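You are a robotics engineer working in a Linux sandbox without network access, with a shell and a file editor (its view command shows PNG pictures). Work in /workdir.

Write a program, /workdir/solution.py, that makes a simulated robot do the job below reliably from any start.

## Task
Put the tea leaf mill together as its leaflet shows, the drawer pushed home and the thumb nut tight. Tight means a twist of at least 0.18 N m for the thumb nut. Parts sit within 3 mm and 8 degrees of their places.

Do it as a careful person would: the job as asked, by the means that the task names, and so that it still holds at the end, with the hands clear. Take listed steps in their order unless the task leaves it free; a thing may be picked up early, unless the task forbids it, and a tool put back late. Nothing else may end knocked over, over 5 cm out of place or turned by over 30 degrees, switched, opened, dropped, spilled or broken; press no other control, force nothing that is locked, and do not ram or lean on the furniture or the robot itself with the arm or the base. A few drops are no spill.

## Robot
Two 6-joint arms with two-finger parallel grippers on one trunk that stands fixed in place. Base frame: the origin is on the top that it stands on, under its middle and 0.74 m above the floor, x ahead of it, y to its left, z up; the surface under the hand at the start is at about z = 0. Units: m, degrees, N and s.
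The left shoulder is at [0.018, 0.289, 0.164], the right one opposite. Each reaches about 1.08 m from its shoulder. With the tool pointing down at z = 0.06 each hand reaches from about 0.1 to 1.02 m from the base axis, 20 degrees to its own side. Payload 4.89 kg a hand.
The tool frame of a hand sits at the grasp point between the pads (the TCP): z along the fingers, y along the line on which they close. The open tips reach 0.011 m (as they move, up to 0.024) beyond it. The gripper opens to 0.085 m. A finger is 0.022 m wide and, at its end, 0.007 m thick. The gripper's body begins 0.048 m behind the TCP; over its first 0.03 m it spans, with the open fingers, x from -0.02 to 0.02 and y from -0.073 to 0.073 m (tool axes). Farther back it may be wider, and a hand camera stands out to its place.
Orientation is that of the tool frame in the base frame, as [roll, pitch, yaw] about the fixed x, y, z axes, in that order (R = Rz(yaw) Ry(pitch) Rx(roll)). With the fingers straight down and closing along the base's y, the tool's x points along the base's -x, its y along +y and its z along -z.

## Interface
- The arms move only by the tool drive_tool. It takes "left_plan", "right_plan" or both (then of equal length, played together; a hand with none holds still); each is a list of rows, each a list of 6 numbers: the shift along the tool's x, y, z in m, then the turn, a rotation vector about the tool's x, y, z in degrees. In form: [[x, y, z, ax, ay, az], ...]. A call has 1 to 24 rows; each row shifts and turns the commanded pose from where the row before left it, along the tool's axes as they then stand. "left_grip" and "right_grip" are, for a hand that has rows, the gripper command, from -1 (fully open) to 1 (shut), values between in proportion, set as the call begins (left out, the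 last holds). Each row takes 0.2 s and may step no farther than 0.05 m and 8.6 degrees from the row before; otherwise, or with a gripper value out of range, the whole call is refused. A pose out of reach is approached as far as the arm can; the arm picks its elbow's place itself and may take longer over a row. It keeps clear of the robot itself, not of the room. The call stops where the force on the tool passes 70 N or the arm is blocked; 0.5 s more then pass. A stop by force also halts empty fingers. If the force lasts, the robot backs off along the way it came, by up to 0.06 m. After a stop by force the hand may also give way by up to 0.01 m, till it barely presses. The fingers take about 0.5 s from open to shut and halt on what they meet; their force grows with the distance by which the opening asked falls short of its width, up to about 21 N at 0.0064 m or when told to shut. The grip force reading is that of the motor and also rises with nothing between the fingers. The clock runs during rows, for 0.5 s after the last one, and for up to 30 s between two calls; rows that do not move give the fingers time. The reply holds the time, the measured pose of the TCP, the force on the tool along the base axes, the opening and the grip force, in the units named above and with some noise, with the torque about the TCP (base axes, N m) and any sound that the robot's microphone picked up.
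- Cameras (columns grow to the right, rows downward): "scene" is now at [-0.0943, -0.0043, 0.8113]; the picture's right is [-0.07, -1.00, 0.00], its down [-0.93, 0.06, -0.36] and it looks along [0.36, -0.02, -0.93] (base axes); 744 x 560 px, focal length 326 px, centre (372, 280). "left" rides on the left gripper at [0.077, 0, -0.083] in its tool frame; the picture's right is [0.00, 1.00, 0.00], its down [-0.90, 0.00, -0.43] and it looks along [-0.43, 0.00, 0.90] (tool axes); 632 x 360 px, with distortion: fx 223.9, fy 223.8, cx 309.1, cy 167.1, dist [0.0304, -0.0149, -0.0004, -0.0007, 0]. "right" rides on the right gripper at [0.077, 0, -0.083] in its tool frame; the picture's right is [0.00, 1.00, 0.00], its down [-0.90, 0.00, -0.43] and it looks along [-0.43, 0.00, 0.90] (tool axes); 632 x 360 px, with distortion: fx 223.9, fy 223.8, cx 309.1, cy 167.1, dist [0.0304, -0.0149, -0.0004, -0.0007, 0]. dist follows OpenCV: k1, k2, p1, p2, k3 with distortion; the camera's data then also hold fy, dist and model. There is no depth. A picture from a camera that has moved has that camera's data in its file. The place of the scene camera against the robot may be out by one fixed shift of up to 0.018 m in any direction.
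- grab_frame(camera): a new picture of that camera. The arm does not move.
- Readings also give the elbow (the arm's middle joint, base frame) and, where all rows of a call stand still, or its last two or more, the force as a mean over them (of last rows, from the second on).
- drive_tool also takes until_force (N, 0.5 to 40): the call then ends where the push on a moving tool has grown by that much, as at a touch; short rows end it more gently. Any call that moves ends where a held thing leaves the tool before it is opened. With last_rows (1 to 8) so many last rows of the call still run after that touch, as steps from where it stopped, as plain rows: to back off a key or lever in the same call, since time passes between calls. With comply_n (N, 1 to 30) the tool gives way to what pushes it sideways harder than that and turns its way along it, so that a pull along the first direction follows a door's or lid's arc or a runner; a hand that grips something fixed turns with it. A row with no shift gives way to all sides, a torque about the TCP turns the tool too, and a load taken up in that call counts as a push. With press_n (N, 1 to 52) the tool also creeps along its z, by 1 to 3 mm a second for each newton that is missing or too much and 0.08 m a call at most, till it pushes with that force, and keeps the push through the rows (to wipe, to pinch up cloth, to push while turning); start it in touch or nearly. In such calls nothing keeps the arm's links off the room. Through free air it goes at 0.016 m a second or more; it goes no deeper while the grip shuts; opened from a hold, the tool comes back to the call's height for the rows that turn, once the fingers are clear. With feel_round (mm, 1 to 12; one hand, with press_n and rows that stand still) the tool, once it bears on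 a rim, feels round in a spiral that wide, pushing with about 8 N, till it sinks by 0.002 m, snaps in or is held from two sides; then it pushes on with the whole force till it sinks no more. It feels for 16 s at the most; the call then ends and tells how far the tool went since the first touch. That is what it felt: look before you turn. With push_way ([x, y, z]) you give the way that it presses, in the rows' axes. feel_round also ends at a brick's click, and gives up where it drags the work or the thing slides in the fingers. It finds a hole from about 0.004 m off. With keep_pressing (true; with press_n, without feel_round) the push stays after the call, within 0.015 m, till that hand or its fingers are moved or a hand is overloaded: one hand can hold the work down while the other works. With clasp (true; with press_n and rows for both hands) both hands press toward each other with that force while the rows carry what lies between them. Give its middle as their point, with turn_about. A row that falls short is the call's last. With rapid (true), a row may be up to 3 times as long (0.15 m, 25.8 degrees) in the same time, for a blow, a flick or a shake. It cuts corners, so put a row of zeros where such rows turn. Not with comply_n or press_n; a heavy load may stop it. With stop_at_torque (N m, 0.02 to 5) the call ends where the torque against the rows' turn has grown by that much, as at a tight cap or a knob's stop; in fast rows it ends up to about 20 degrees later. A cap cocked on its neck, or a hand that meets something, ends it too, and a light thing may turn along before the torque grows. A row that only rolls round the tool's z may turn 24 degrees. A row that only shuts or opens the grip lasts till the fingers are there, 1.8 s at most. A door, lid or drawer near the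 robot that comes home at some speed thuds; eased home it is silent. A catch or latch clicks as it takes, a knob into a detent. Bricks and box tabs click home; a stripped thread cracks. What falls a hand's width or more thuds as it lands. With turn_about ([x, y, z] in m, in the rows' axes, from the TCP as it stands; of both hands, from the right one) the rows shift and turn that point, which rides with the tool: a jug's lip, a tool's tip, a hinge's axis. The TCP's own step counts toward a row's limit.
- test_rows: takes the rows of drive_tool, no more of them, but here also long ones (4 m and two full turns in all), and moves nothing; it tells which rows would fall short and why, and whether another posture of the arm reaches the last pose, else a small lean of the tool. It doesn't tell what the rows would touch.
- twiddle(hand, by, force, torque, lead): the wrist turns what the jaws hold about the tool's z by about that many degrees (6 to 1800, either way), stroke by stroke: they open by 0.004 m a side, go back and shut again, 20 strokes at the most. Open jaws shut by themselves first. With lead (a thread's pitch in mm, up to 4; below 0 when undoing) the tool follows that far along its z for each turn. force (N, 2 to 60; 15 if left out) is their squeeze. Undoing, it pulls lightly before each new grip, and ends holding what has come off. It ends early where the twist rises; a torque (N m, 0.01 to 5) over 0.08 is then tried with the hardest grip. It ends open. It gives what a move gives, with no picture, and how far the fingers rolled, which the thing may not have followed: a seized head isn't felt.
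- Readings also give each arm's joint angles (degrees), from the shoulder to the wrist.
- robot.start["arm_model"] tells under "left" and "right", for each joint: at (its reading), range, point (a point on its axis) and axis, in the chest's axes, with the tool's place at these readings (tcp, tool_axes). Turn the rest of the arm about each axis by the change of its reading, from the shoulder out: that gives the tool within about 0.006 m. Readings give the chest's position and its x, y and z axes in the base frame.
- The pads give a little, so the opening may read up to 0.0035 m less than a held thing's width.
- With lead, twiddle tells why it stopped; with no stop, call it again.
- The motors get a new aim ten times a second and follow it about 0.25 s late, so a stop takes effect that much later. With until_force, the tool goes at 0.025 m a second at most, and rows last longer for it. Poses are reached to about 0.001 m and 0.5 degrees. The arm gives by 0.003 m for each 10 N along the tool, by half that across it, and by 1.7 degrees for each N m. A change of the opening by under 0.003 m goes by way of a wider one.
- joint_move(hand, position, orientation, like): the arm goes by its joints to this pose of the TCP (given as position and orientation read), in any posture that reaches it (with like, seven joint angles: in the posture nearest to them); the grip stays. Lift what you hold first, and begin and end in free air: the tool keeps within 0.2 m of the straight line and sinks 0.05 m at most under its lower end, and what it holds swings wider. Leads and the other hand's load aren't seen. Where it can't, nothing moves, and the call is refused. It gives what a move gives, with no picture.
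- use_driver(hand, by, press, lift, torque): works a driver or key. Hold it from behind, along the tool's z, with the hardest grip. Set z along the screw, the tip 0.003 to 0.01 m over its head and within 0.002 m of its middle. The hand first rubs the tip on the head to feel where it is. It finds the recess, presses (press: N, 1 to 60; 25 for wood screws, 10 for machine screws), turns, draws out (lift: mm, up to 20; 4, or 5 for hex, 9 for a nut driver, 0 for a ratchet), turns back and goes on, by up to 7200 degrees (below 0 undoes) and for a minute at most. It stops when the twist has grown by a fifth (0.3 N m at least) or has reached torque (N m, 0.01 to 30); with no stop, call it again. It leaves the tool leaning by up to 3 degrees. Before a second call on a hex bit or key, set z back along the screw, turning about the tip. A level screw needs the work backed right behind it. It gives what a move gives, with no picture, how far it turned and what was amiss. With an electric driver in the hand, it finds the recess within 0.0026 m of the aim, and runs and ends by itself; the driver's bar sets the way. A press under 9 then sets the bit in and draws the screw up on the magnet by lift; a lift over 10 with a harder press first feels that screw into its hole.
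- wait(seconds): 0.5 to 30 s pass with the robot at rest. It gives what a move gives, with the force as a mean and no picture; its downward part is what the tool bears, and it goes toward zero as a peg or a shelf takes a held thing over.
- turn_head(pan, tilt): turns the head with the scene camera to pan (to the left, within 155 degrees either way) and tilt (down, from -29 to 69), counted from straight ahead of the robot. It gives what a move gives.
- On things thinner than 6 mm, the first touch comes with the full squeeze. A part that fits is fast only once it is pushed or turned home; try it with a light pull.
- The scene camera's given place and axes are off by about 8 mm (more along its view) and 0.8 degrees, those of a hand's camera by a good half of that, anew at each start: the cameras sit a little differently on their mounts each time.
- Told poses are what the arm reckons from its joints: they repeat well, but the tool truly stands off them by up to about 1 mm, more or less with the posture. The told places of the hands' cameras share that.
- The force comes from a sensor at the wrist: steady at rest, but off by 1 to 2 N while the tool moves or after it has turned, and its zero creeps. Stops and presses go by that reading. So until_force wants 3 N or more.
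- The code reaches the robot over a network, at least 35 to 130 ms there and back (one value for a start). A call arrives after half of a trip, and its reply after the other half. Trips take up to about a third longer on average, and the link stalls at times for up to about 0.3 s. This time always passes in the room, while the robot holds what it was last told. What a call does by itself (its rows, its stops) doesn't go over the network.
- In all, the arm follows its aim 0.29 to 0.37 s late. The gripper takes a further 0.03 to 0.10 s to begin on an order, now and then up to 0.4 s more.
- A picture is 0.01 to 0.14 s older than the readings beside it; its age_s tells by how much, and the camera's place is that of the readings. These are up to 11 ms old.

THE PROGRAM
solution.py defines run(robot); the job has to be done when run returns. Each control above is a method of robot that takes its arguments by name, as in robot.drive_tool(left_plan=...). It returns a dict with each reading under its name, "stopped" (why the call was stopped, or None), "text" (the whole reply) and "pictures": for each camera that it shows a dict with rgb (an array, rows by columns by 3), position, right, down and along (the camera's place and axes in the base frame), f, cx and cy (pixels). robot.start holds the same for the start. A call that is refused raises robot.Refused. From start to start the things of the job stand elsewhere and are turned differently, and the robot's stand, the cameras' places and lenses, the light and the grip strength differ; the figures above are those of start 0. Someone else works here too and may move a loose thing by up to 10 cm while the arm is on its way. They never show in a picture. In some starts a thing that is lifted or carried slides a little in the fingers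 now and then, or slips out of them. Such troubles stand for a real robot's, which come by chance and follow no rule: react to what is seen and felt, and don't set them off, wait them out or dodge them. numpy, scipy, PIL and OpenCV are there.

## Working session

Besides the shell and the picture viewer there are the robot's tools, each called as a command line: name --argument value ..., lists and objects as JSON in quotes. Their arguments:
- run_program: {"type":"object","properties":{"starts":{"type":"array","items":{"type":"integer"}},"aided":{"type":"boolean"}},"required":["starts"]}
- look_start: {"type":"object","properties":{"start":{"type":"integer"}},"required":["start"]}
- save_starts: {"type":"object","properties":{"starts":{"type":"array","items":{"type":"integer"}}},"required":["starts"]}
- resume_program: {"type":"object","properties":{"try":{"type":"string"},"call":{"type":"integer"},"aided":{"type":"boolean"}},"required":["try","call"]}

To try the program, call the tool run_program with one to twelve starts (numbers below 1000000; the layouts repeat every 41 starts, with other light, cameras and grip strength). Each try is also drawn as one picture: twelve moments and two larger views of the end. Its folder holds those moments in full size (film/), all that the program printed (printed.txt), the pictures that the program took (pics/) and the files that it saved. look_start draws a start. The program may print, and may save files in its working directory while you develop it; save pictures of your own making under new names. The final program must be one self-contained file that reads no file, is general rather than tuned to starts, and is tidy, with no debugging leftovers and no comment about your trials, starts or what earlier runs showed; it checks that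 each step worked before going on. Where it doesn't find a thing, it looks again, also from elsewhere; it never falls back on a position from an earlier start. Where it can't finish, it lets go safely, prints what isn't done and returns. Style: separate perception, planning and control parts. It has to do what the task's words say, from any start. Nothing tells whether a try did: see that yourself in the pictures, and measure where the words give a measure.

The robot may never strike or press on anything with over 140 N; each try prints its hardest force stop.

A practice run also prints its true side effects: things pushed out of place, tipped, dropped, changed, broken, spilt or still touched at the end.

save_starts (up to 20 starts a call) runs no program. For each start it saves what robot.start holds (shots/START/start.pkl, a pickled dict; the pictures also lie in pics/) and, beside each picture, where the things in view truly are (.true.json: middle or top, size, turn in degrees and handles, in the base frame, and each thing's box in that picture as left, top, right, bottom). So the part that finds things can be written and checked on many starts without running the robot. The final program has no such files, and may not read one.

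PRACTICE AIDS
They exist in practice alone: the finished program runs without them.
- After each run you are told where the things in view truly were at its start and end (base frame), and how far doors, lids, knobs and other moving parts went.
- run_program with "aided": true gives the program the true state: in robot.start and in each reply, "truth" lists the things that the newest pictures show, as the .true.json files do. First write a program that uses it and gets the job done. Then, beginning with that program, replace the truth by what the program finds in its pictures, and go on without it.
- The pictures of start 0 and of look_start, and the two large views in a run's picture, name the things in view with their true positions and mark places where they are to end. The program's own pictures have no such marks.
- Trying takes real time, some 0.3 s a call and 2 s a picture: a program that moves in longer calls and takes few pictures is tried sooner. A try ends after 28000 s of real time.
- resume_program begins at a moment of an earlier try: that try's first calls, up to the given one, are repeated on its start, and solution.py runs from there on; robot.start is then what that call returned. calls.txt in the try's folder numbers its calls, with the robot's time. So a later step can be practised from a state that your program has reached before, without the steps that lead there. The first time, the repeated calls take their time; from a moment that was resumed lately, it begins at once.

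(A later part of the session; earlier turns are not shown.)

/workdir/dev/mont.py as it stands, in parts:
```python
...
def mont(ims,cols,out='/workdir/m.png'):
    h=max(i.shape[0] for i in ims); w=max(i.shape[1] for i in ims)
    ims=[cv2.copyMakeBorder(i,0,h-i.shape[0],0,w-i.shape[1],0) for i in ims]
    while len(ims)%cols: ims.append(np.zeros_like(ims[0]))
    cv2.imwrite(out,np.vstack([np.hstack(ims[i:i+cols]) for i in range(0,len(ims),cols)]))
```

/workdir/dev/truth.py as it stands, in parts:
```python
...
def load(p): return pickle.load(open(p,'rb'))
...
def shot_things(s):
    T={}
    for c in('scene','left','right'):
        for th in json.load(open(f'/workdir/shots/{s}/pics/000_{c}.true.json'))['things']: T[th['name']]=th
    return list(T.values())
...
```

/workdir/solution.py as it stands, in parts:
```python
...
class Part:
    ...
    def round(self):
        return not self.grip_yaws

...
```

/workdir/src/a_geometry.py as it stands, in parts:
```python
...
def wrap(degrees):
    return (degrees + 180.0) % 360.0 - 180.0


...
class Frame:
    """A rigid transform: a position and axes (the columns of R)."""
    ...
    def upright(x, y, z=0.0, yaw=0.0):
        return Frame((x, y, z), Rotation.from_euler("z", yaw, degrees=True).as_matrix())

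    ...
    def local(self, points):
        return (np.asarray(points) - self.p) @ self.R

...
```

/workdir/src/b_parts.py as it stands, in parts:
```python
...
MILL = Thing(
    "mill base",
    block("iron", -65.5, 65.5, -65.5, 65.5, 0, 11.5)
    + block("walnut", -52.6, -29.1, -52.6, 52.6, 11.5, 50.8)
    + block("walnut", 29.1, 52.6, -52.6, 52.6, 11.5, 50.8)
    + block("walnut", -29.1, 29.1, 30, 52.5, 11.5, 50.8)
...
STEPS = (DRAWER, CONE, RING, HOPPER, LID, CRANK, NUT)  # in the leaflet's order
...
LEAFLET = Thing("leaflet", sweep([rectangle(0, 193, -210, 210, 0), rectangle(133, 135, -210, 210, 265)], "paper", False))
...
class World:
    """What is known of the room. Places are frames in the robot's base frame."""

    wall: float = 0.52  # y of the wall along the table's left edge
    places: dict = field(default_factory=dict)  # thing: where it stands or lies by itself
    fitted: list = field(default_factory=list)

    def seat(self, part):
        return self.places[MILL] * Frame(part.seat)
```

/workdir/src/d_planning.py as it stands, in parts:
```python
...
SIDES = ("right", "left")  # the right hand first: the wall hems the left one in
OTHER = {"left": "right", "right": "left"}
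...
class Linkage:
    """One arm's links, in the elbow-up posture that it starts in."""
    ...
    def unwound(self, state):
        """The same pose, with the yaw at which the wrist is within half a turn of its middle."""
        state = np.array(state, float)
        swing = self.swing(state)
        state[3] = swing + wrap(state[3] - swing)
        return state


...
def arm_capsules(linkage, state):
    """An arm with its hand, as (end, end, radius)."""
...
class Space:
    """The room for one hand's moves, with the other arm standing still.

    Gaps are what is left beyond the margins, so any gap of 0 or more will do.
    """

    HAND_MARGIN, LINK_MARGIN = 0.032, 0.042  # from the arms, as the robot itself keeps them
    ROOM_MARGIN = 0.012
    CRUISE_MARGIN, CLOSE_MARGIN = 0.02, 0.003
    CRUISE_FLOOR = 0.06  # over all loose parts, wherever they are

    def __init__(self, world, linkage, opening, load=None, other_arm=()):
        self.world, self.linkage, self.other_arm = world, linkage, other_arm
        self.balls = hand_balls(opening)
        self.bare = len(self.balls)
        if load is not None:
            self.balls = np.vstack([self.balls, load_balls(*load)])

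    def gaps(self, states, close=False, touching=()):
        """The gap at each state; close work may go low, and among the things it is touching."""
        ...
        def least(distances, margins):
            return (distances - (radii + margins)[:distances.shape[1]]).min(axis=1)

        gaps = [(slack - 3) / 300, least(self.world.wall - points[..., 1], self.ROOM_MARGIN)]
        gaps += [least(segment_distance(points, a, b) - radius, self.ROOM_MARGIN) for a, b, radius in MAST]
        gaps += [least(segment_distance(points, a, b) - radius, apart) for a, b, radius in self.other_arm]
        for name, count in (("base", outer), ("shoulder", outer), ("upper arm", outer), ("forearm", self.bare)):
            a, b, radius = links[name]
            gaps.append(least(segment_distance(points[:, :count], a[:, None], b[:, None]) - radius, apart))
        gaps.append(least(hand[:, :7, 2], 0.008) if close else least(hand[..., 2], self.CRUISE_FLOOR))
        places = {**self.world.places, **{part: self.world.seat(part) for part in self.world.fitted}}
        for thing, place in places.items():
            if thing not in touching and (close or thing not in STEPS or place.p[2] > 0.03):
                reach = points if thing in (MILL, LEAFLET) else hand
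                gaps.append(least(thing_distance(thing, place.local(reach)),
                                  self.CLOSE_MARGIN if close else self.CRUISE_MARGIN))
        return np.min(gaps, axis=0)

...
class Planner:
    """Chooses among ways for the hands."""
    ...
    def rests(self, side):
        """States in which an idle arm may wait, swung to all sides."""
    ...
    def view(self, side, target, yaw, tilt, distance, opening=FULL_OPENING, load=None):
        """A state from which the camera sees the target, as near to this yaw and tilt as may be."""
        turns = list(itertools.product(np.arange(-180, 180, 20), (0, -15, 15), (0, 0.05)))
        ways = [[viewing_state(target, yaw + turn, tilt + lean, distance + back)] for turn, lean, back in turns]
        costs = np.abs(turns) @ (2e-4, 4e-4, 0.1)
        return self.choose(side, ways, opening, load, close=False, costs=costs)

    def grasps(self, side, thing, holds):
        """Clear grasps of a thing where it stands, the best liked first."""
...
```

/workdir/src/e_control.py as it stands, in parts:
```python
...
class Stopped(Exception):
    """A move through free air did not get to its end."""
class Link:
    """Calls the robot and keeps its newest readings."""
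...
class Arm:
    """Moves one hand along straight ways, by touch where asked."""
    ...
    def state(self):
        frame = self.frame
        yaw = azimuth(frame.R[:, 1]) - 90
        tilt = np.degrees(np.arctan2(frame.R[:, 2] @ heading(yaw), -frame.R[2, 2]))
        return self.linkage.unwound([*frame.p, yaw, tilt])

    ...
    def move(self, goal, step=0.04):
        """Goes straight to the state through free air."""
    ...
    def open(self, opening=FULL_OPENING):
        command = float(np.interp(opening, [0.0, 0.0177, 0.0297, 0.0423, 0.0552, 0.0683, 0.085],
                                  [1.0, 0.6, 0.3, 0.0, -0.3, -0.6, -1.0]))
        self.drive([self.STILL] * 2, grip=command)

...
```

```bash
cd /workdir && cat src/e_control.py dev/build.py dev/fit0.py dev/fingers.py dev/truth.py dev/mont.py
```

```text
# =============================================================================
# Control
# =============================================================================


class Stopped(Exception):
    """A move through free air did not get to its end."""


class Link:
    """Calls the robot and keeps its newest readings."""

    def __init__(self, robot):
        self.robot, self.readings = robot, robot.start

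    def call(self, control, **arguments):
        self.readings = getattr(self.robot, control)(**arguments)
        return self.readings


class Arm:
    """Moves one hand along straight ways, by touch where asked."""

    MAX_ROWS = 24
    LAST_STEP = 0.002  # a short last row ends a move calmly and exactly
    STILL = [0.0] * 6

    def __init__(self, link, side, linkage):
        self.link, self.side, self.linkage = link, side, linkage

    def reading(self, name):
        return self.link.readings[f"{self.side}_{name}"]

    @property
    def opening(self):
        return self.reading("opening")

    @property
    def frame(self):
        return Frame(self.reading("position"),
                     Rotation.from_euler("xyz", self.reading("orientation"), degrees=True).as_matrix())

    @property
    def state(self):
        frame = self.frame
        yaw = azimuth(frame.R[:, 1]) - 90
        tilt = np.degrees(np.arctan2(frame.R[:, 2] @ heading(yaw), -frame.R[2, 2]))
        return self.linkage.unwound([*frame.p, yaw, tilt])

    def drive(self, rows, **options):
        if "grip" in options:
            options[f"{self.side}_grip"] = options.pop("grip")
        return self.link.call("drive_tool", **{f"{self.side}_plan": rows}, **options)

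    def rows_to(self, goal, step=0.04):
        states = between(self.state, np.asarray(goal, float), step, turn=8.0)
        before = states[max(len(states) - 2, 0)]
        left = max(np.linalg.norm((goal - before)[:3]), np.linalg.norm((goal - before)[3:]) / 400)
        if left > 1.5 * self.LAST_STEP:
            states = np.insert(states, -1, goal + (before - goal) * self.LAST_STEP / left, axis=0)
        frames = [self.frame] + [tool_frame(state) for state in states[1:]]
        steps = [a.inverse() * b for a, b in zip(frames, frames[1:])]
        return [[*map(float, s.p), *map(float, Rotation.from_matrix(s.R).as_rotvec(degrees=True))]
                for s in steps] or [self.STILL]

    def move(self, goal, step=0.04):
        """Goes straight to the state through free air."""
        for _ in range(4):
            rows = self.rows_to(goal, step)
            stopped = self.drive(rows[:self.MAX_ROWS])["stopped"]
            if stopped:
                raise Stopped(stopped)
            if len(rows) <= self.MAX_ROWS:
                break
        miss = self.state - goal
        if np.linalg.norm(miss[:3]) > 0.007 or np.abs(miss[3:]).max() > 2:
            raise Stopped("the arm fell short")

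    def feel(self, shift, force=4.0):
        """Goes slowly by this shift; tells whether it met something on the way."""
        rows = self.rows_to(shifted(self.state, shift), step=0.005)
        return bool(self.drive(rows[:self.MAX_ROWS], until_force=force)["stopped"])

    def open(self, opening=FULL_OPENING):
        command = float(np.interp(opening, [0.0, 0.0177, 0.0297, 0.0423, 0.0552, 0.0683, 0.085],
                                  [1.0, 0.6, 0.3, 0.0, -0.3, -0.6, -1.0]))
        self.drive([self.STILL] * 2, grip=command)

    def shut(self):
        self.drive([self.STILL] * 3, grip=1.0)
import sys,glob
parts=sorted(glob.glob('/workdir/src/[a-z]_*.py'))
src=''.join(open(p).read() for p in parts)
open('/workdir/dev/sol.py','w').write(src)
if len(sys.argv)>1:
    extra=''.join('\n\n'+open(a).read() for a in sys.argv[1:] if a!='final')
    open('/workdir/solution.py','w').write(src+extra)
import sys,pickle; sys.path.insert(0,'src'); sys.path.insert(0,'dev')
from a_geometry import *
from mont import mont
from scipy.optimize import least_squares
def load(p): return pickle.load(open(p,'rb'))
class View:
    def __init__(s,pic):
        s.rgb=pic['rgb']; u,_,v=np.linalg.svd(np.column_stack([pic['right'],pic['down'],pic['along']]))
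        s.told=Frame(pic['position'],u@v); s.frame=s.told
        s.f=np.array([pic['f'],pic.get('fy',pic['f'])]); s.c=np.array([pic['cx'],pic['cy']]); s.d=np.array(pic.get('dist',np.zeros(5)),float)
        s.tone=np.sqrt(s.rgb.astype(np.float32)+8)
    def pix(s,q):
        xy=q[:,:2]/np.maximum(q[:,2:],1e-3); x,y=xy.T; r2=np.minimum(x*x+y*y,4); k1,k2,p1,p2,k3=s.d
        g=1+r2*(k1+r2*(k2+r2*k3))
        return np.c_[x*g+2*p1*x*y+p2*(r2+2*x*x),y*g+p1*(r2+2*y*y)+2*p2*x*y]*s.f+s.c
    def project(s,P): return s.pix(s.frame.local(P))
def hidden(q,tri):
    a,b,c=tri.transpose(1,0,2); n=np.cross(b-a,c-a); off=np.sum(n*a,1); k=off<0; a,b,c,n,off=a[k],b[k],c[k],n[k],off[k]
    d=unit(q); ins=(d@np.cross(a,b).T<=0)&(d@np.cross(b,c).T<=0)&(d@np.cross(c,a).T<=0)
    t=off/np.minimum(d@n.T,-1e-15)
    return (ins&(t>0)&(t<np.linalg.norm(q,axis=1)[:,None]-0.0008)).any(1)
def outline(v,shape,pose,step=2.5):
    T=v.frame.inverse()*pose; V=T(shape.vertices); front=np.sum((shape.normals@T.R.T)*V[shape.faces[:,0]],1)<0
    f=front[shape.edge_faces]; k=(f[:,0]!=f[:,1])|(f.all(1)&shape.creased); E=shape.edge_ends[k]
    L=np.linalg.norm(v.pix(V[E[:,0]])-v.pix(V[E[:,1]]),axis=1); n=np.clip(np.round(L/step),1,60).astype(int)
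    idx=np.repeat(np.arange(len(E)),n); t=np.concatenate([(np.arange(m)+.5)/m for m in n])[:,None]; E=E[idx]
    q=V[E[:,0]]*(1-t)+V[E[:,1]]*t; uv=v.pix(q); tg=unit(v.pix(q+1e-4*unit(V[E[:,1]]-V[E[:,0]]))-uv)
    h,w=v.rgb.shape[:2]
    ok=~hidden(q,V[shape.faces])&(uv[:,0]>5)&(uv[:,0]<w-5)&(uv[:,1]>5)&(uv[:,1]<h-5)&(q[:,2]>0.02)
    ok&=~((uv[:,1]>205)&(np.abs(uv[:,0]-305)>75))&(uv[:,1]<340)
    return E[ok],t[ok],uv[ok],tg[ok]
def search(v,uv,tg,rng):
    nm=np.c_[-tg[:,1],tg[:,0]]; s=np.arange(-rng-1,rng+1.01,0.25)
    prof=0
    for a in(-1,0,1):
        P=(uv[:,None]+a*tg[:,None]+s[None,:,None]*nm[:,None]).astype(np.float32)
        prof=prof+cv2.remap(v.tone,P[...,0],P[...,1],cv2.INTER_CUBIC)/3
    g=np.linalg.norm(prof[:,6:]-prof[:,:-6],axis=2); s=s[3:-3]
    pk=(g[:,1:-1]>=g[:,2:])&(g[:,1:-1]>g[:,:-2]); sc=np.where(pk,np.minimum(g[:,1:-1],2)*np.exp(-.5*(s[1:-1]/(rng*.7))**2),0)
    i=sc.argmax(1)+1; r=np.arange(len(i)); a,b,c=g[r,i-1],g[r,i],g[r,i+1]
    off=s[i]+0.25*0.5*(a-c)/np.minimum(a-2*b+c,-1e-6).clip(None,-1e-6)
    st=np.where(sc.max(1)>0,b,0)
    return uv+nm*np.where(st>0,off,0)[:,None],nm,st
def draw(v,uv,k=3,pad=15,st=None,box=None):
    x0,y0=np.maximum(uv.min(0)-pad,0).astype(int); x1,y1=(uv.max(0)+pad).astype(int)
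    im=cv2.resize((255*(v.rgb[y0:y1,x0:x1,::-1]/255.)**.7).astype(np.uint8),None,fx=k,fy=k,interpolation=cv2.INTER_CUBIC)
    for i,p in enumerate((uv-[x0,y0]+.5)*k-.5): cv2.circle(im,tuple(int(round(x)) for x in p),1,(0,255,0) if st is None or st[i]>0.4 else (0,0,255),-1)
    return im
def bundle(items,dims,free,delta,freecam=True,ranges=(8,5,3,2,1.5,1.5)):
    """items: list of (view, builder, posekey); dims: dict holding dims and poses"""
    for rng in ranges:
        obs=[]
        for v,build,pk in items:
            v.frame=v.told*Frame.twist(delta); sh=build(dims); pose=Frame.upright(dims[pk+'x']/1e3,dims[pk+'y']/1e3,dims.get(pk+'z',0)/1e3,dims[pk+'a'])
            E,t,uv,tg=outline(v,sh,pose); tp,nm,st=search(v,uv,tg,rng); k=st>0.4
            obs.append((E[k],t[k],tp[k],nm[k],np.sqrt(np.minimum(st[k],1.5))))
        def res(x):
            d=dict(dims); d.update(zip(free,x[6:])); D=Frame.twist(x[:6]/1e3); out=[]; cache={}
            for (v,build,pk),(E,t,tp,nm,w) in zip(items,obs):
                if build not in cache: cache[build]=build(d).vertices
                V=Frame.upright(d[pk+'x']/1e3,d[pk+'y']/1e3,d.get(pk+'z',0)/1e3,d[pk+'a'])(cache[build])
                out.append(w*np.sum((v.pix((v.told*D).local(V[E[:,0]]*(1-t)+V[E[:,1]]*t))-tp)*nm,1))
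            return np.concatenate(out+[(x-x0)*np.r_[[0.05 if freecam else 1e3]*6,[0.3]*len(free)]])
        x0=np.r_[delta*1e3,[dims[k] for k in free]]
        r=least_squares(res,x0,loss='cauchy',f_scale=max(0.3,rng/5),diff_step=None,max_nfev=12)
        delta=r.x[:6]/1e3; dims.update(zip(free,r.x[6:]))
    print('delta mm,mrad',np.round(delta*1e3,2),'rms',np.sqrt(np.median(r.fun**2)),len(r.fun)); print({k:round(float(dims[k]),2) for k in free})
    return delta
def show(items,dims,delta,cols=3,k=2):
    ims=[]
    for v,build,pk in items:
        v.frame=v.told*Frame.twist(delta); pose=Frame.upright(dims[pk+'x']/1e3,dims[pk+'y']/1e3,dims.get(pk+'z',0)/1e3,dims[pk+'a'])
        E,t,uv,tg=outline(v,build(dims),pose,step=3); st=search(v,uv,tg,1.5)[2]; ims.append(draw(v,uv,k,st=st))
    mont(ims,cols)
from fit0 import *
def finger_pieces(opening,tip):
    half=opening/2; P=[]
    for s in(-1,1):
        P.append([(x,s*(half+y),tip-z) for x in(-.0115,.0115) for y in(0,.008) for z in(0,.038)])
        P.append([(x,s*(half+y),tip-z) for x in(-.014,.014) for y,z in((.004,.018),(.012,.018),(0.0,.04),(-.004,.056),(.022,.05))])
        P.append([(x,s*y,z) for x in(-.02,.02) for y,z in((half+0.0,tip-.045),(half+.022,tip-.046),(.05+.27*opening,-.075),(.012,-.06),(.02,-.09))])
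    P.append([(x,y,z) for x in(-.032,.032) for y in(-.04,.04) for z in(-.052,-.1)])
    return [np.array(p) for p in P]
ims=[]
for f in ['006_start0/grip-10','006_start0/grip-3','006_start0/grip3','006_start0/grip10']:
    d=load('runs/%s.pkl'%f); v=View(d['pic'])
    if '006' in f: v.frame=v.told*Frame.twist(load('dev/mill_fit.pkl')[1])
    r=d['last']; T=Frame(r['right_position'],Rotation.from_euler('xyz',r['right_orientation'],degrees=True).as_matrix()); op=r['right_opening']
    tip=float(np.interp(op,[0.0, 0.018, 0.030, 0.042, 0.055, 0.068, 0.085],[0.0240, 0.0242, 0.0235, 0.0222, 0.0200, 0.0166, 0.0109]))
    im=(255*(v.rgb[...,::-1]/255.)**.5).astype(np.uint8).copy()
    for p in finger_pieces(op,tip):
        q=v.frame.local(T(p)); q[:,2]=np.maximum(q[:,2],0.012)
        cv2.polylines(im,[cv2.convexHull(v.pix(q).round().astype(np.int32))],True,(0,255,255),1)
    ims.append(im[170:])
mont(ims,2)
from sol import *
import pickle,json
np.set_printoptions(suppress=True,precision=3,linewidth=200)
def load(p): return pickle.load(open(p,'rb'))
BYNAME={p.name:p for p in STEPS}; BYNAME['leaflet']=LEAFLET; BYNAME['leaf mill base']=MILL
def true_place(th):
    c=np.array(th['centre']); n=th['name']
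    F=Frame.upright(c[0],c[1],th['foot_top_z'][0],th['yaw'])
    if n=='leaflet': return Frame.upright(c[0],c[1],0,th['yaw']+90)*Frame((-0.0965,0,0))
    if n=='powder drawer': return F*Frame((0,0.0105,0))
    if n=='mill crank': return F*Frame((-0.0365,0,0))
    return F
def true_world(things):
    w=World()
    for th in things: w.places[BYNAME[th['name']]]=true_place(th)
    return w
def shot_things(s):
    T={}
    for c in('scene','left','right'):
        for th in json.load(open(f'/workdir/shots/{s}/pics/000_{c}.true.json'))['things']: T[th['name']]=th
    return list(T.values())
EDGES={int(k):min((0.5,0.55,0.6,0.7),key=lambda e:abs(e-v)) for k,v in json.load(open('/workdir/dev/edges.json')).items()}; EDGES[18]=0.7
def setup(s):
    d=load(f'/workdir/shots/{s}/start.pkl'); w=true_world(shot_things(s)); w.wall=EDGES[s]+0.02
    L={h:Linkage(d['arm_model'][h],np.array(d['chest position'])) for h in('left','right')}
    S={'left':np.array([0.68,0.29,0.45,0,0]),'right':np.array([0.68,-0.29,0.45,0,0])}
    return w,Planner(w,L,S.get),S
import cv2,numpy as np,sys
def mont(ims,cols,out='/workdir/m.png'):
    h=max(i.shape[0] for i in ims); w=max(i.shape[1] for i in ims)
    ims=[cv2.copyMakeBorder(i,0,h-i.shape[0],0,w-i.shape[1],0) for i in ims]
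    while len(ims)%cols: ims.append(np.zeros_like(ims[0]))
    cv2.imwrite(out,np.vstack([np.hstack(ims[i:i+cols]) for i in range(0,len(ims),cols)]))
```

```bash
cd /workdir && cat dev/x_aid.py dev/x_e1.py dev/feas.py; ls runs/010_start17 runs/012_start17 shots/0 shots/0/pics; cat runs/013_start17/printed.txt | head -40
```

```text
import pickle,time
BYNAME={p.name:p for p in STEPS}
def true_place(th):
    c=np.array(th['centre']); n=th['name']
    F=Frame.upright(c[0],c[1],th['foot_top_z'][0],th['yaw'])
    if n=='leaflet': return Frame.upright(c[0],c[1],0,th['yaw']+90)*Frame((-0.0965,0,0))
    if n=='powder drawer': return F*Frame((0,0.0105,0))
    if n=='mill crank': return F*Frame((-0.0365,0,0))
    return F
class Lab:
    def __init__(s,robot):
        s.robot=robot; s.link=Link(robot); st=robot.start
        model=st.get('arm_model') or pickle.load(open('/workdir/shots/0/start.pkl','rb'))['arm_model']
        s.arms={h:Arm(s.link,h,Linkage(model[h],np.array(st['chest position']))) for h in('left','right')}
        s.world=World(); s.T={}; s.note(st)
    def note(s,r):
        for th in r.get('truth',[]):
            s.T[th['name']]=th
            if th['name']=='leaflet': s.world.leaflet=true_place(th)
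            elif th['name']=='leaf mill base': s.world.mill=true_place(th)
            elif BYNAME[th['name']] not in s.world.fitted: s.world.loose[BYNAME[th['name']]]=true_place(th)
    def shot(s,cam,name=None):
        r=s.robot.grab_frame(camera=cam); s.note(r)
        if name: pickle.dump(dict(pic=dict(r['pictures'][cam]),last={k:v for k,v in s.link.readings.items() if k!='pictures'},truth=r.get('truth')),open(name+'.pkl','wb'))
    def tell(s,*names):
        for n in names:
            th=s.T[n]; F=true_place(th)
            print('   TRUE',n,np.round(F.p*1000,1),th['yaw'],th['tilt'],'in mill',np.round(s.world.mill.local(F.p)*1000,1),round(wrap(th['yaw']-s.world.mill.yaw)))
    def brief(s,a,tag=''):
        r=s.link.readings; h=a.side
        print('  ',tag,'t',r['t'],np.round(a.state*[1e3,1e3,1e3,1,1],1),'F',r[h+'_force'],'M',r[h+'_moment'],r[h+'_opening'],r[h+'_gripper_force'],(r['stopped'] or '')[:260],{k:v for k,v in r.items() if not k.startswith(('left','right','chest','head')) and k not in('t','text','stopped','truth','pictures')} or '')
    def space(s,a,opening=None,load=None):
        o=s.arms['left' if a.side=='right' else 'right']; B=hand_balls(a.opening if opening is None else opening)
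        if load: B=np.vstack([B,load_balls(*load)])
        return Space(s.world,a.linkage,B,o.linkage,o.state)
    def go(s,a,goal,load=None):
        goal=a.linkage.unwound(goal); way=s.space(a,load=load).route(a.state,goal)
        for c in way: a.move(c)
def grip_state(part,place,yaw,tilt):
    R=tool_axes(np.array([0,0,0,yaw,tilt],float)); x,z=R[:,0],R[:,2]
    e=0.0066*np.clip(tilt/30,-1,1)
    tip=place(part.grip)-e*x*(1,1,0)+UP*0.011*abs(x[2])
    return np.r_[tip-tip_reach(part.width)*z,yaw,tilt]
def run(robot):
    np.set_printoptions(suppress=True)
    L=Lab(robot); W=L.world; W.wall=0.52; a=L.arms['right']; l=L.arms['left']
    L.go(l,[0.5,0.32,0.45,0,0])
    def best(states,opening,touch):
        S=[a.linkage.unwound(x) for x in states]; sp=L.space(a,opening)
        g=[min(sp.gaps([x,shifted(x,UP*0.04),shifted(x,UP*0.09)],True,touch).min(),0.03)-abs(x[3]-a.state[3])*1e-5 for x in S]
        i=int(np.argmax(g)); print('   best gap',round(g[i],3),np.round(S[i],3)); return S[i]
    def pick(part,tilt):
        print('PICK',part.name); op=min(part.width+0.026,0.085)
        for k in range(2):
            P=W.loose[part]
            yaws=np.arange(0,360,15) if part.round else [P.yaw+y for y in part.grip_yaws]
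            g=best([grip_state(part,P,y,tilt) for y in yaws],op,(part,))
            L.go(a,shifted(g,UP*0.09)); L.shot('right','%s_hover%d'%(part.name[-4:],k))
            if np.linalg.norm(W.loose[part].p-P.p)<0.002: break
        a.open(op); a.move(shifted(g,UP*0.035)); print(a.feel(g[:3]-a.state[:3])); L.brief(a,'down'); L.shot('right',part.name[-4:]+'_down')
        a.shut(); L.brief(a,'shut'); held=a.frame.inverse()*W.loose[part]
        a.move(shifted(g,UP*0.09)); L.brief(a,'lift'); L.shot('right',part.name[-4:]+'_held'); L.tell(part.name); del W.loose[part]
        return held
    def put(part,tilt,held,above=0.0):
        S=W.seat(part); yaws=np.arange(0,360,15) if part.round else [S.yaw+y for y in part.grip_yaws]
        g=best([shifted(grip_state(part,S,y,tilt),UP*above) for y in yaws],part.width+0.01,(part,MILL))
        up=SPINDLE_TIP+0.012-part.seat[2]-above
        L.go(a,shifted(g,UP*(up+0.02)),(part,held)); a.move(shifted(g,UP*up)); L.shot('right',part.name[-4:]+'_over'); L.tell(part.name,'leaf mill base')
        print(a.feel(-UP*(up+(0.003 if not above else 0)))); L.brief(a,'lowered'); print('   short by',np.round((a.state-g)[:3]*1000,1))
        if a.state[2]-g[2]>0.003 and part is not NUT:
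            a.drive([a.STILL]*2,press_n=6,feel_round=3,push_way=[float(v) for v in -a.frame.R[2]]); L.brief(a,'feel'); print(L.link.readings['text'][-400:]); print('   short by',np.round((a.state-g)[:3]*1000,1))
        L.shot('right',part.name[-4:]+'_in'); L.tell(part.name,'leaf mill base')
        if part is NUT:
            for k in range(3):
                L.link.call('twiddle',hand='right',by=1800,force=15,torque=0.25,lead=1.0); L.brief(a,'twiddle'); print(L.link.readings['text'][:700]); L.shot('right'); L.tell(part.name,'leaf mill base')
                if L.link.readings['stopped']: break
        a.open(part.width+0.012); L.brief(a,'open'); W.fitted.append(part)
        a.move(shifted(g,UP*(up+0.01))); L.shot('right',part.name[-4:]+'_done'); L.tell(part.name,'leaf mill base')
    for part,tilt,above in((CONE,-32,0.006),(RING,-32,0),(HOPPER,0,0),(LID,0,0),(CRANK,0,0),(NUT,0,0)):
        for k in range(3):
            try:
                held=pick(part,tilt); put(part,tilt,held,above); break
            except Stopped as e:
                print('STOPPED',e); L.brief(a); a.open(); a.move(np.r_[a.state[:2],0.3,a.state[3],-25]); L.shot('scene'); L.shot('right'); L.tell(part.name)
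                if L.T[part.name]['tilt']>5: return
from truth import *
import time,sys
def goto(P,S,c,load=None,opening=0.06):
    o=OTHER[c.side]; msg=''
    if np.abs(c.rest-S[o]).max()>1e-6:
        if P.space(o,0.085).route(S[o],c.rest) is None: msg+='(no route for rest)'
        S[o]=c.rest
    if P.space(c.side,opening,load).route(S[c.side],c.way[0]) is None: msg+='(no route)'
    S[c.side]=c.way[0]; return msg
for s in ([int(a) for a in sys.argv[2:]] or range(int(sys.argv[1]),40,2)):
    w,P,S=setup(s); t0=time.time(); out=[]
    for th in STEPS:
        if th not in w.places: continue
        t1=time.time(); m=''
        todo=[p for p in STEPS if p not in w.fitted]
        if th is DRAWER and not all(P.fittable(p) for p in todo):
            bad=[p.name for p in todo if not P.fittable(p)]
            c=P.mill_move(todo)
            if not c: out.append('MILL STUCK '+str(bad)); break
            m+=goto(P,S,c); d=c.way[-1]-c.way[0]; M=w.places[MILL]; w.places[MILL]=Frame.upright(*(M.p+d[:3]),M.yaw+d[3]); S[c.side]=c.way[-1]
            m+='mill[%s %s %d %dmm]'%(','.join(b.split()[-1] for b in bad),c.side[0],d[3],np.linalg.norm(d[:3])*1000)
        g=P.direct(th)
        if not g:
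            r=P.relay(th)
            if not r: out.append(th.name+' STUCK'); del w.places[th]; continue
            m+=goto(P,S,r.choice); c=P.setting_down(r.choice.side,th,r.hold.width,r.in_tool,r.spot); del w.places[th]; m+=goto(P,S,c,(th,r.in_tool)); w.places[th]=r.spot; m+='relay[%s %d]'%(r.choice.side[0],r.choice.way[0][4]); g=P.direct(th)
        m+=goto(P,S,g.choice); del w.places[th]; c=P.fitting(g.choice.side,th,g.hold.width,g.in_tool); m+=goto(P,S,c,(th,g.in_tool)); w.fitted.append(th)
        if g.choice.side=='left': m+='LEFT'
        if m or time.time()-t1>3: out.append('%s:%s %.0fs'%(th.name.split()[-1],m,time.time()-t1))
    print(s,' | '.join(out),flush=True)
runs/010_start17:
 lid_done.pkl
 lid_down.pkl
 lid_held.pkl
 lid_hover0.pkl
 lid_in.pkl
 lid_over.pkl
 nut_done.pkl
 nut_down.pkl
 nut_held.pkl
 nut_hover0.pkl
 nut_in.pkl
 nut_over.pkl
calls.txt
cone_done.pkl
cone_down.pkl
cone_held.pkl
cone_hover0.pkl
cone_in.pkl
cone_over.pkl
film
film.png
pics
pper_done.pkl
pper_down.pkl
pper_held.pkl
pper_hover0.pkl
pper_in.pkl
pper_over.pkl
printed.txt
rank_done.pkl
rank_down.pkl
rank_held.pkl
rank_hover0.pkl
rank_in.pkl
rank_over.pkl
ring_done.pkl
ring_down.pkl
ring_held.pkl
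ring_hover0.pkl
ring_in.pkl
ring_over.pkl
solution.py

runs/012_start17:
calls.txt
drawer_done.pkl
drawer_down.pkl
drawer_front.pkl
drawer_half.pkl
drawer_held.pkl
drawer_hover.pkl
drawer_over.pkl
drawer_push0.pkl
drawer_push3.pkl
drawer_push5.pkl
film
film.png
pics
printed.txt
solution.py
spindle.pkl

shots/0:
pics
start.pkl

shots/0/pics:
000_left.json
000_left.png
000_left.true.json
000_right.json
000_right.png
000_right.true.json
000_scene.json
000_scene.png
000_scene.true.json
long        mean [ 0.19 -0.3   0.19  0.06 -0.14 -0.04] sd [0.17 0.59 0.25 0.15 0.09 0.13] max [0.51 1.1  0.5  0.39 0.27 0.22]
still       mean [ 0.15 -0.45  0.27  0.05 -0.12 -0.03] sd [0.23 0.47 0.19 0.1  0.09 0.15] max [0.41 1.08 0.6  0.22 0.27 0.32]
step0.001   mean [ 0.22 -0.52  0.17  0.05 -0.12 -0.02] sd [0.32 0.48 0.21 0.1  0.09 0.14] max [0.73 1.19 0.5  0.22 0.27 0.32]
step0.002   mean [ 0.3  -0.5   0.14  0.05 -0.12 -0.03] sd [0.28 0.27 0.21 0.1  0.09 0.15] max [0.86 0.94 0.5  0.22 0.27 0.32]
step0.004   mean [ 0.09 -0.41  0.2   0.05 -0.12 -0.03] sd [0.46 0.31 0.36 0.1  0.09 0.15] max [0.98 0.73 1.   0.22 0.27 0.32]
step0.008   mean [ 0.26 -0.51  0.41  0.05 -0.09 -0.04] sd [0.36 0.49 0.23 0.11 0.07 0.14] max [0.8  1.18 0.8  0.22 0.19 0.32]
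feel        mean [ 0.32 -0.59  0.31  0.05 -0.11 -0.04] sd [0.39 0.29 0.41 0.12 0.09 0.15] max [0.97 1.08 0.8  0.22 0.27 0.32]
feel still  mean [ 0.4  -0.56  0.5   0.05 -0.12 -0.03] sd [0.32 0.32 0.41 0.1  0.09 0.15] max [0.97 1.18 1.   0.22 0.27 0.32]
slow        mean [ 0.42 -0.52  0.37  0.06 -0.11 -0.04] sd [0.33 0.24 0.29 0.1  0.09 0.15] max [0.97 0.98 0.8  0.22 0.27 0.32]
updown      mean [ 0.06 -0.58  0.29  0.06 -0.11 -0.04] sd [0.34 0.31 0.24 0.1  0.09 0.15] max [0.57 1.   0.6  0.22 0.27 0.32]
turn        mean [ 0.36 -0.51  0.44  0.03 -0.09  0.  ] sd [0.32 0.43 0.32 0.13 0.06 0.16] max [0.81 1.15 0.9  0.24 0.2  0.2 ]
```

View /workdir/start0/pics/000_scene.png

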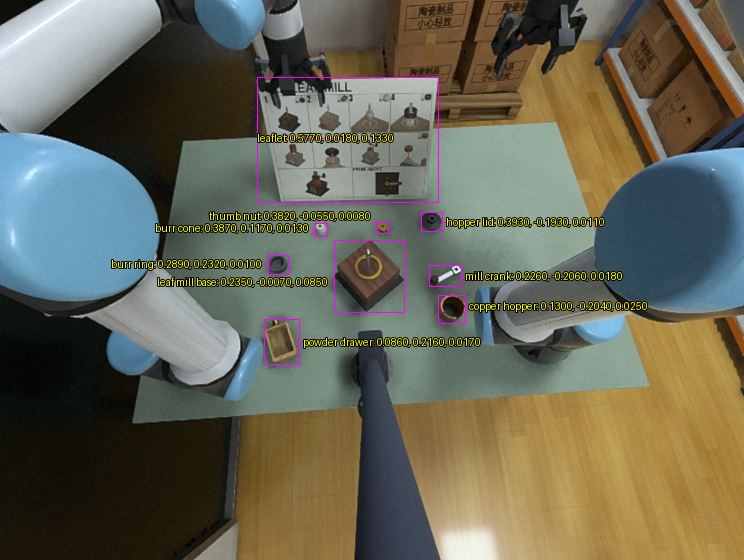

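```bash
cd /workdir && cat > dev/stat.py <<'EOF'
from truth import *
A={}
for s in range(40):
    for th in shot_things(s): A.setdefault(th['name'],[]).append([*th['centre'][:2],th['yaw']])
for k,v in A.items():
    v=np.array(v); print(k,len(v),v.min(0),v.max(0))
for s in range(0,40,3):
    d=load(f'shots/{s}/start.pkl'); p=d['pictures']['scene']; print(s,np.array(p['position']),round(p['f']),d['head pan, tilt'],d['left_position'],d['right_position'], round(d['pictures']['right']['f']),round(d['pictures']['left']['f']))
print(d['pictures']['right'].keys(), d['pictures']['scene'].keys(), d.keys())
from mont import *
mont([cv2.resize(load(f'shots/{s}/start.pkl')['pictures']['scene']['rgb'][...,::-1],None,fx=.55,fy=.55,interpolation=cv2.INTER_AREA) for s in range(1,17)],4)
EOF
python3 dev/build.py; mv dev/stat.py dev/stats0.py; rm -f m.png; python3 dev/stats0.py
```

```text
leaf mill base 40 [   0.155   -0.172 -161.   ] [  0.416   0.167 175.   ]
powder drawer 40 [   0.064   -0.219 -171.   ] [  0.441   0.438 172.   ]
burr cone 40 [   0.039   -0.105 -176.   ] [  0.477   0.434 176.   ]
burr ring 40 [   0.065   -0.045 -170.   ] [  0.413   0.56  171.   ]
copper hopper 38 [   0.053   -0.388 -179.   ] [  0.434   0.141 173.   ]
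hopper lid 38 [   0.048   -0.472 -180.   ] [  0.442   0.041 172.   ]
mill crank 40 [   0.024   -0.485 -179.   ] [  0.445   0.146 179.   ]
thumb nut 38 [   0.036   -0.453 -175.   ] [  0.459   0.03  176.   ]
leaflet 40 [  0.491  -0.174 -98.   ] [  0.622   0.225 -79.   ]
0 [-0.094 -0.004  0.811] 326 [-3.7, 69.0] [0.5476, 0.1221, 0.2824] [0.5136, -0.3268, 0.3611] 224 224Traceback (most recent call last):
  File "/workdir/dev/stats0.py", line 8, in <module>
    d=load(f'shots/{s}/start.pkl'); p=d['pictures']['scene']; print(s,np.array(p['position']),round(p['f']),d['head pan, tilt'],d['left_position'],d['right_position'], round(d['pictures']['right']['f']),round(d['pictures']['left']['f']))
                                                                                                            ~^^^^^^^^^^^^^^^^^^
KeyError: 'head pan, tilt'
```

View /workdir/m.png

```text
The path /workdir/m.png does not exist. Please provide a valid path.
```

```bash
cd /workdir && sed -i "s/d\['head pan, tilt'\]/d.get('head pan, tilt')/" dev/stats0.py; rm -f m.png; python3 dev/stats0.py
```

```text
leaf mill base 40 [   0.155   -0.172 -161.   ] [  0.416   0.167 175.   ]
powder drawer 40 [   0.064   -0.219 -171.   ] [  0.441   0.438 172.   ]
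burr cone 40 [   0.039   -0.105 -176.   ] [  0.477   0.434 176.   ]
burr ring 40 [   0.065   -0.045 -170.   ] [  0.413   0.56  171.   ]
copper hopper 38 [   0.053   -0.388 -179.   ] [  0.434   0.141 173.   ]
hopper lid 38 [   0.048   -0.472 -180.   ] [  0.442   0.041 172.   ]
mill crank 40 [   0.024   -0.485 -179.   ] [  0.445   0.146 179.   ]
thumb nut 38 [   0.036   -0.453 -175.   ] [  0.459   0.03  176.   ]
leaflet 40 [  0.491  -0.174 -98.   ] [  0.622   0.225 -79.   ]
0 [-0.094 -0.004  0.811] 326 [-3.7, 69.0] [0.5476, 0.1221, 0.2824] [0.5136, -0.3268, 0.3611] 224 224
3 [0.    0.105 1.16 ] 639 None [0.5535, 0.0904, 0.3501] [0.5906, -0.4401, 0.2939] 224 224
6 [ 0.009 -0.025  1.006] 655 None [0.5412, 0.2835, 0.2817] [0.5284, -0.1887, 0.3779] 224 224
9 [-0.092  0.01   0.813] 314 [8.0, 67.3] [0.5389, 0.5771, 0.2752] [0.5578, -0.0606, 0.2767] 224 224
12 [ 0.19  -0.78   0.685] 715 None [0.4623, 0.1087, 0.3655] [0.5462, -0.3647, 0.2762] 224 224
15 [0.062 0.006 1.052] 592 None [0.5325, 0.1762, 0.375] [0.5247, -0.199, 0.3181] 224 224
18 [-0.085 -0.008  0.818] 301 [-5.9, 63.6] [0.6256, 0.0923, 0.3023] [0.5326, -0.4406, 0.3298] 224 224
21 [-0.173 -0.069  1.164] 573 None [0.5577, 0.0599, 0.3135] [0.5486, -0.5696, 0.322] 224 224
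24 [ 0.003 -0.055  1.072] 565 None [0.5439, 0.3928, 0.2975] [0.5542, -0.0871, 0.3339] 224 224
27 [ 0.062 -0.05   1.022] 446 None [0.5469, 0.1264, 0.3174] [0.473, -0.3012, 0.3342] 224 224
30 [-0.163  0.164  1.326] 769 None [0.3877, -0.0209, 0.3694] [0.485, -0.4891, 0.3426] 224 224
33 [ 0.091 -0.073  1.009] 407 None [0.5609, -0.0026, 0.3397] [0.3684, -0.485, 0.3762] 224 224
36 [-0.068  0.06   1.067] 530 None [0.4655, 0.0904, 0.3543] [0.5039, -0.3154, 0.3147] 224 224
39 [ 0.025 -0.223  1.005] 491 None [0.5558, 0.074, 0.3462] [0.4616, -0.3193, 0.3726] 224 224
dict_keys(['position', 'right', 'down', 'along', 'f', 'cx', 'cy', 'fy', 'dist', 'model', 'age_s', 'rgb']) dict_keys(['position', 'right', 'down', 'along', 'f', 'cx', 'cy', 'age_s', 'rgb']) dict_keys(['stopped', 'text', 't', 'left_position', 'left_orientation', 'left_force', 'left_moment', 'left_opening', 'left_gripper_force', 'left_joint angles', 'left_elbow', 'right_position', 'right_orientation', 'right_force', 'right_moment', 'right_opening', 'right_gripper_force', 'right_joint angles', 'right_elbow', 'chest position', 'chest axes', 'pictures', 'arm_model'])
```

View /workdir/m.png

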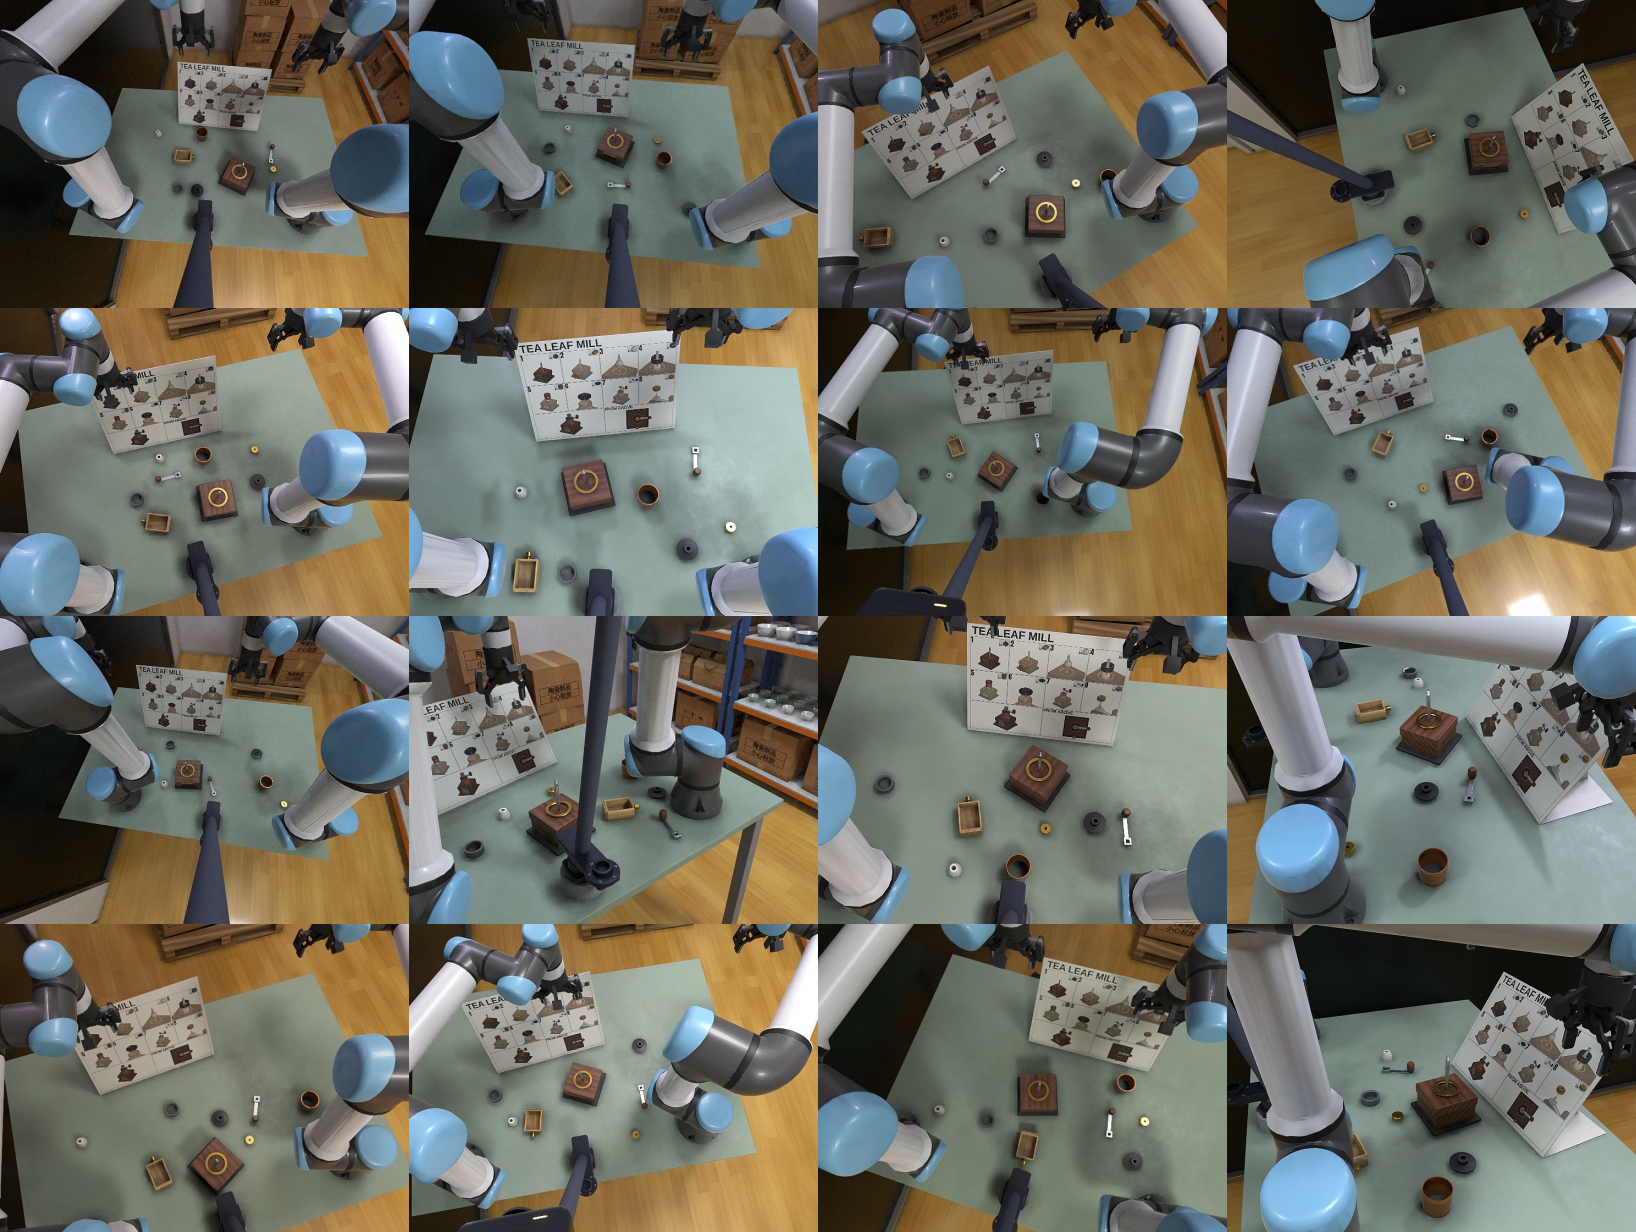

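```bash
cd /workdir && python3 - <<'EOF'
import re
p='src/b_parts.py'; s=open(p).read()
s=s.replace('''    fitted: list = field(default_factory=list)

    def seat(self, part):
        return self.places[MILL] * Frame(part.seat)
''','''    fitted: list = field(default_factory=list)

    @property
    def floor(self):
        """The height above which a hand is clear of all that is low, or not found yet."""
        return 0.06 if MILL in self.places and LEAFLET in self.places else 0.3

    def seat(self, part):
        return self.places[MILL] * Frame(part.seat)

    def everything(self):
        return {**self.places, **{part: self.seat(part) for part in self.fitted}}
''')
open(p,'w').write(s)
p='src/d_planning.py'; s=open(p).read()
s=s.replace("    CRUISE_FLOOR = 0.06  # over all loose parts, wherever they are\n","")
s=s.replace("least(hand[..., 2], self.CRUISE_FLOOR))","least(hand[..., 2], self.world.floor))")
s=s.replace('''        places = {**self.world.places, **{part: self.world.seat(part) for part in self.world.fitted}}
        for thing, place in places.items():''','''        for thing, place in self.world.everything().items():''')
open(p,'w').write(s)
p='src/e_control.py'; s=open(p).read()
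s+='''

class Hands:
    """Brings the two hands about the room, each out of the other's way."""

    def __init__(self, link, world):
        model, chest = link.readings["arm_model"], np.array(link.readings["chest position"])
        linkages = {side: Linkage(model[side], chest) for side in SIDES}
        self.arms = {side: Arm(link, side, linkages[side]) for side in SIDES}
        self.planner = Planner(world, linkages, lambda side: self.arms[side].state)
        self.loads = dict.fromkeys(SIDES)  # what each hand holds, as (part, its frame in the tool's)

    def route(self, side, goal, tries=250):
        arm = self.arms[side]
        space = self.planner.space(side, arm.opening, self.loads[side])
        return space.route(arm.state, arm.linkage.unwound(goal), tries)

    def travel(self, side, goal, tries=250):
        """Goes to the state by a clear way; tells whether there was one."""
        corners = self.route(side, goal, tries)
        for corner in corners or ():
            self.arms[side].move(corner, 0.025 if self.loads[side] else 0.04)
        return corners is not None

    def retire(self, side):
        """Takes a hand up out of the way."""
        space = self.planner.space(side, self.arms[side].opening, self.loads[side])
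        return any(space.gaps(rest)[0] >= 0 and self.travel(side, rest, 60) for rest in self.planner.rests(side))

    def reach(self, choice):
        """Clears the other arm away and goes to the first state of the chosen way."""
        other = OTHER[choice.side]
        if np.linalg.norm(self.arms[other].state[:3] - choice.rest[:3]) > 0.01:
            if not (self.travel(other, choice.rest, 30) or self.retire(choice.side) and self.travel(other, choice.rest)):
                raise Stopped("no clear way for the idle arm")
        if not (self.travel(choice.side, choice.way[0], 120) or self.retire(other) and self.travel(choice.side, choice.way[0])):
            raise Stopped("no clear way")
'''
open(p,'w').write(s)
EOF
cat > dev/x_aid.py <<'EOF'
import pickle,time
BYNAME={p.name:p for p in STEPS}; BYNAME['leaflet']=LEAFLET; BYNAME['leaf mill base']=MILL
def true_place(th):
    c=np.array(th['centre']); n=th['name']
    F=Frame.upright(c[0],c[1],th['foot_top_z'][0],th['yaw'])
    if n=='leaflet': return Frame.upright(c[0],c[1],0,th['yaw']+90)*Frame((-0.0965,0,0))
    if n=='powder drawer': return F*Frame((0,0.0105,0))
    if n=='mill crank': return F*Frame((-0.0365,0,0))
    return F
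class Lab:
    def __init__(s,robot):
        s.robot=robot; s.link=Link(robot); st=robot.start
        if 'arm_model' not in st: st['arm_model']=pickle.load(open('/workdir/shots/0/start.pkl','rb'))['arm_model']
        s.world=World(); s.hands=Hands(s.link,s.world); s.arms=s.hands.arms; s.planner=s.hands.planner; s.T={}; s.note(st)
    def note(s,r):
        for th in r.get('truth',[]):
            s.T[th['name']]=th; t=BYNAME[th['name']]
            if t not in s.world.fitted and not any(l and l[0] is t for l in s.hands.loads.values()): s.world.places[t]=true_place(th)
    def shot(s,cam,name=None):
        r=s.robot.grab_frame(camera=cam); s.note(r)
        if name: pickle.dump(dict(side=cam,pic=dict(r['pictures'][cam]),last={k:v for k,v in s.link.readings.items() if k!='pictures'},truth=r.get('truth'),known=dict(s.T)),open(name+'.pkl','wb'))
    def tell(s,*names):
        for n in names:
            th=s.T[n]; F=true_place(th); M=s.world.places[MILL]
            print('   TRUE',n,np.round(F.p*1000,1),th['yaw'],th['tilt'],'in mill',np.round(M.local(F.p)*1000,1),round(wrap(th['yaw']-M.yaw)))
    def brief(s,a,tag=''):
        r=s.link.readings; h=a.side
        print('  ',tag,'t',r['t'],np.round(a.state*[1e3,1e3,1e3,1,1],1),'F',r[h+'_force'],'M',r[h+'_moment'],r[h+'_opening'],r[h+'_gripper_force'],(r['stopped'] or '')[:260],{k:v for k,v in r.items() if not k.startswith(('left','right','chest','head')) and k not in('t','text','stopped','truth','pictures')} or '')
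EOF
cat > dev/x_c1.py <<'EOF'
def run(robot):
    np.set_printoptions(suppress=True)
    L=Lab(robot); W=L.world; H=L.hands; P=L.planner
    far=max(max(a[1],b[1])+r for a,b,r in arm_capsules(L.arms['left'].linkage,L.arms['left'].state)); W.wall=max(W.wall,far+0.015); print('wall',W.wall)
    for s in SIDES:
        a=L.arms[s]; g=a.state; g[2]=0.44; a.move(g)
    for s,y in(('left',0.25),('right',-0.25)):
        print(H.travel(s,np.array([0.36,y,0.46,0,-20])))
    for s in SIDES: L.shot(s,'survey_'+s)
    M=W.places[MILL]
    for k,(yaw,tilt) in enumerate(((0,-25),(90,-10),(-90,-10),(0,20))):
        c=P.view('right',M((0,0,0.08)),yaw,tilt,0.28); print('cal',c and np.round(c.way,3))
        if c:
            try: H.reach(c); L.shot('right','cal%d'%k)
            except Stopped as e: print('STOPPED',e)
    for part in STEPS:
        if part not in W.places: print('missing',part.name); continue
        g=next((g for side in SIDES for g in P.grasps(side,part,part.holds)),None) or next((g for side in SIDES for g in P.grasps(side,part,part.spare_holds)),None)
        print(part.name,g and (g.choice.side,np.round(g.choice.way[0],3)),L.link.readings['t'])
        if not g: continue
        try: H.reach(g.choice); L.shot(g.choice.side,'hover_'+part.name.split()[-1])
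        except Stopped as e: print('STOPPED',e)
EOF
python3 dev/build.py dev/x_aid.py dev/x_c1.py
```

```text
(no output)
```

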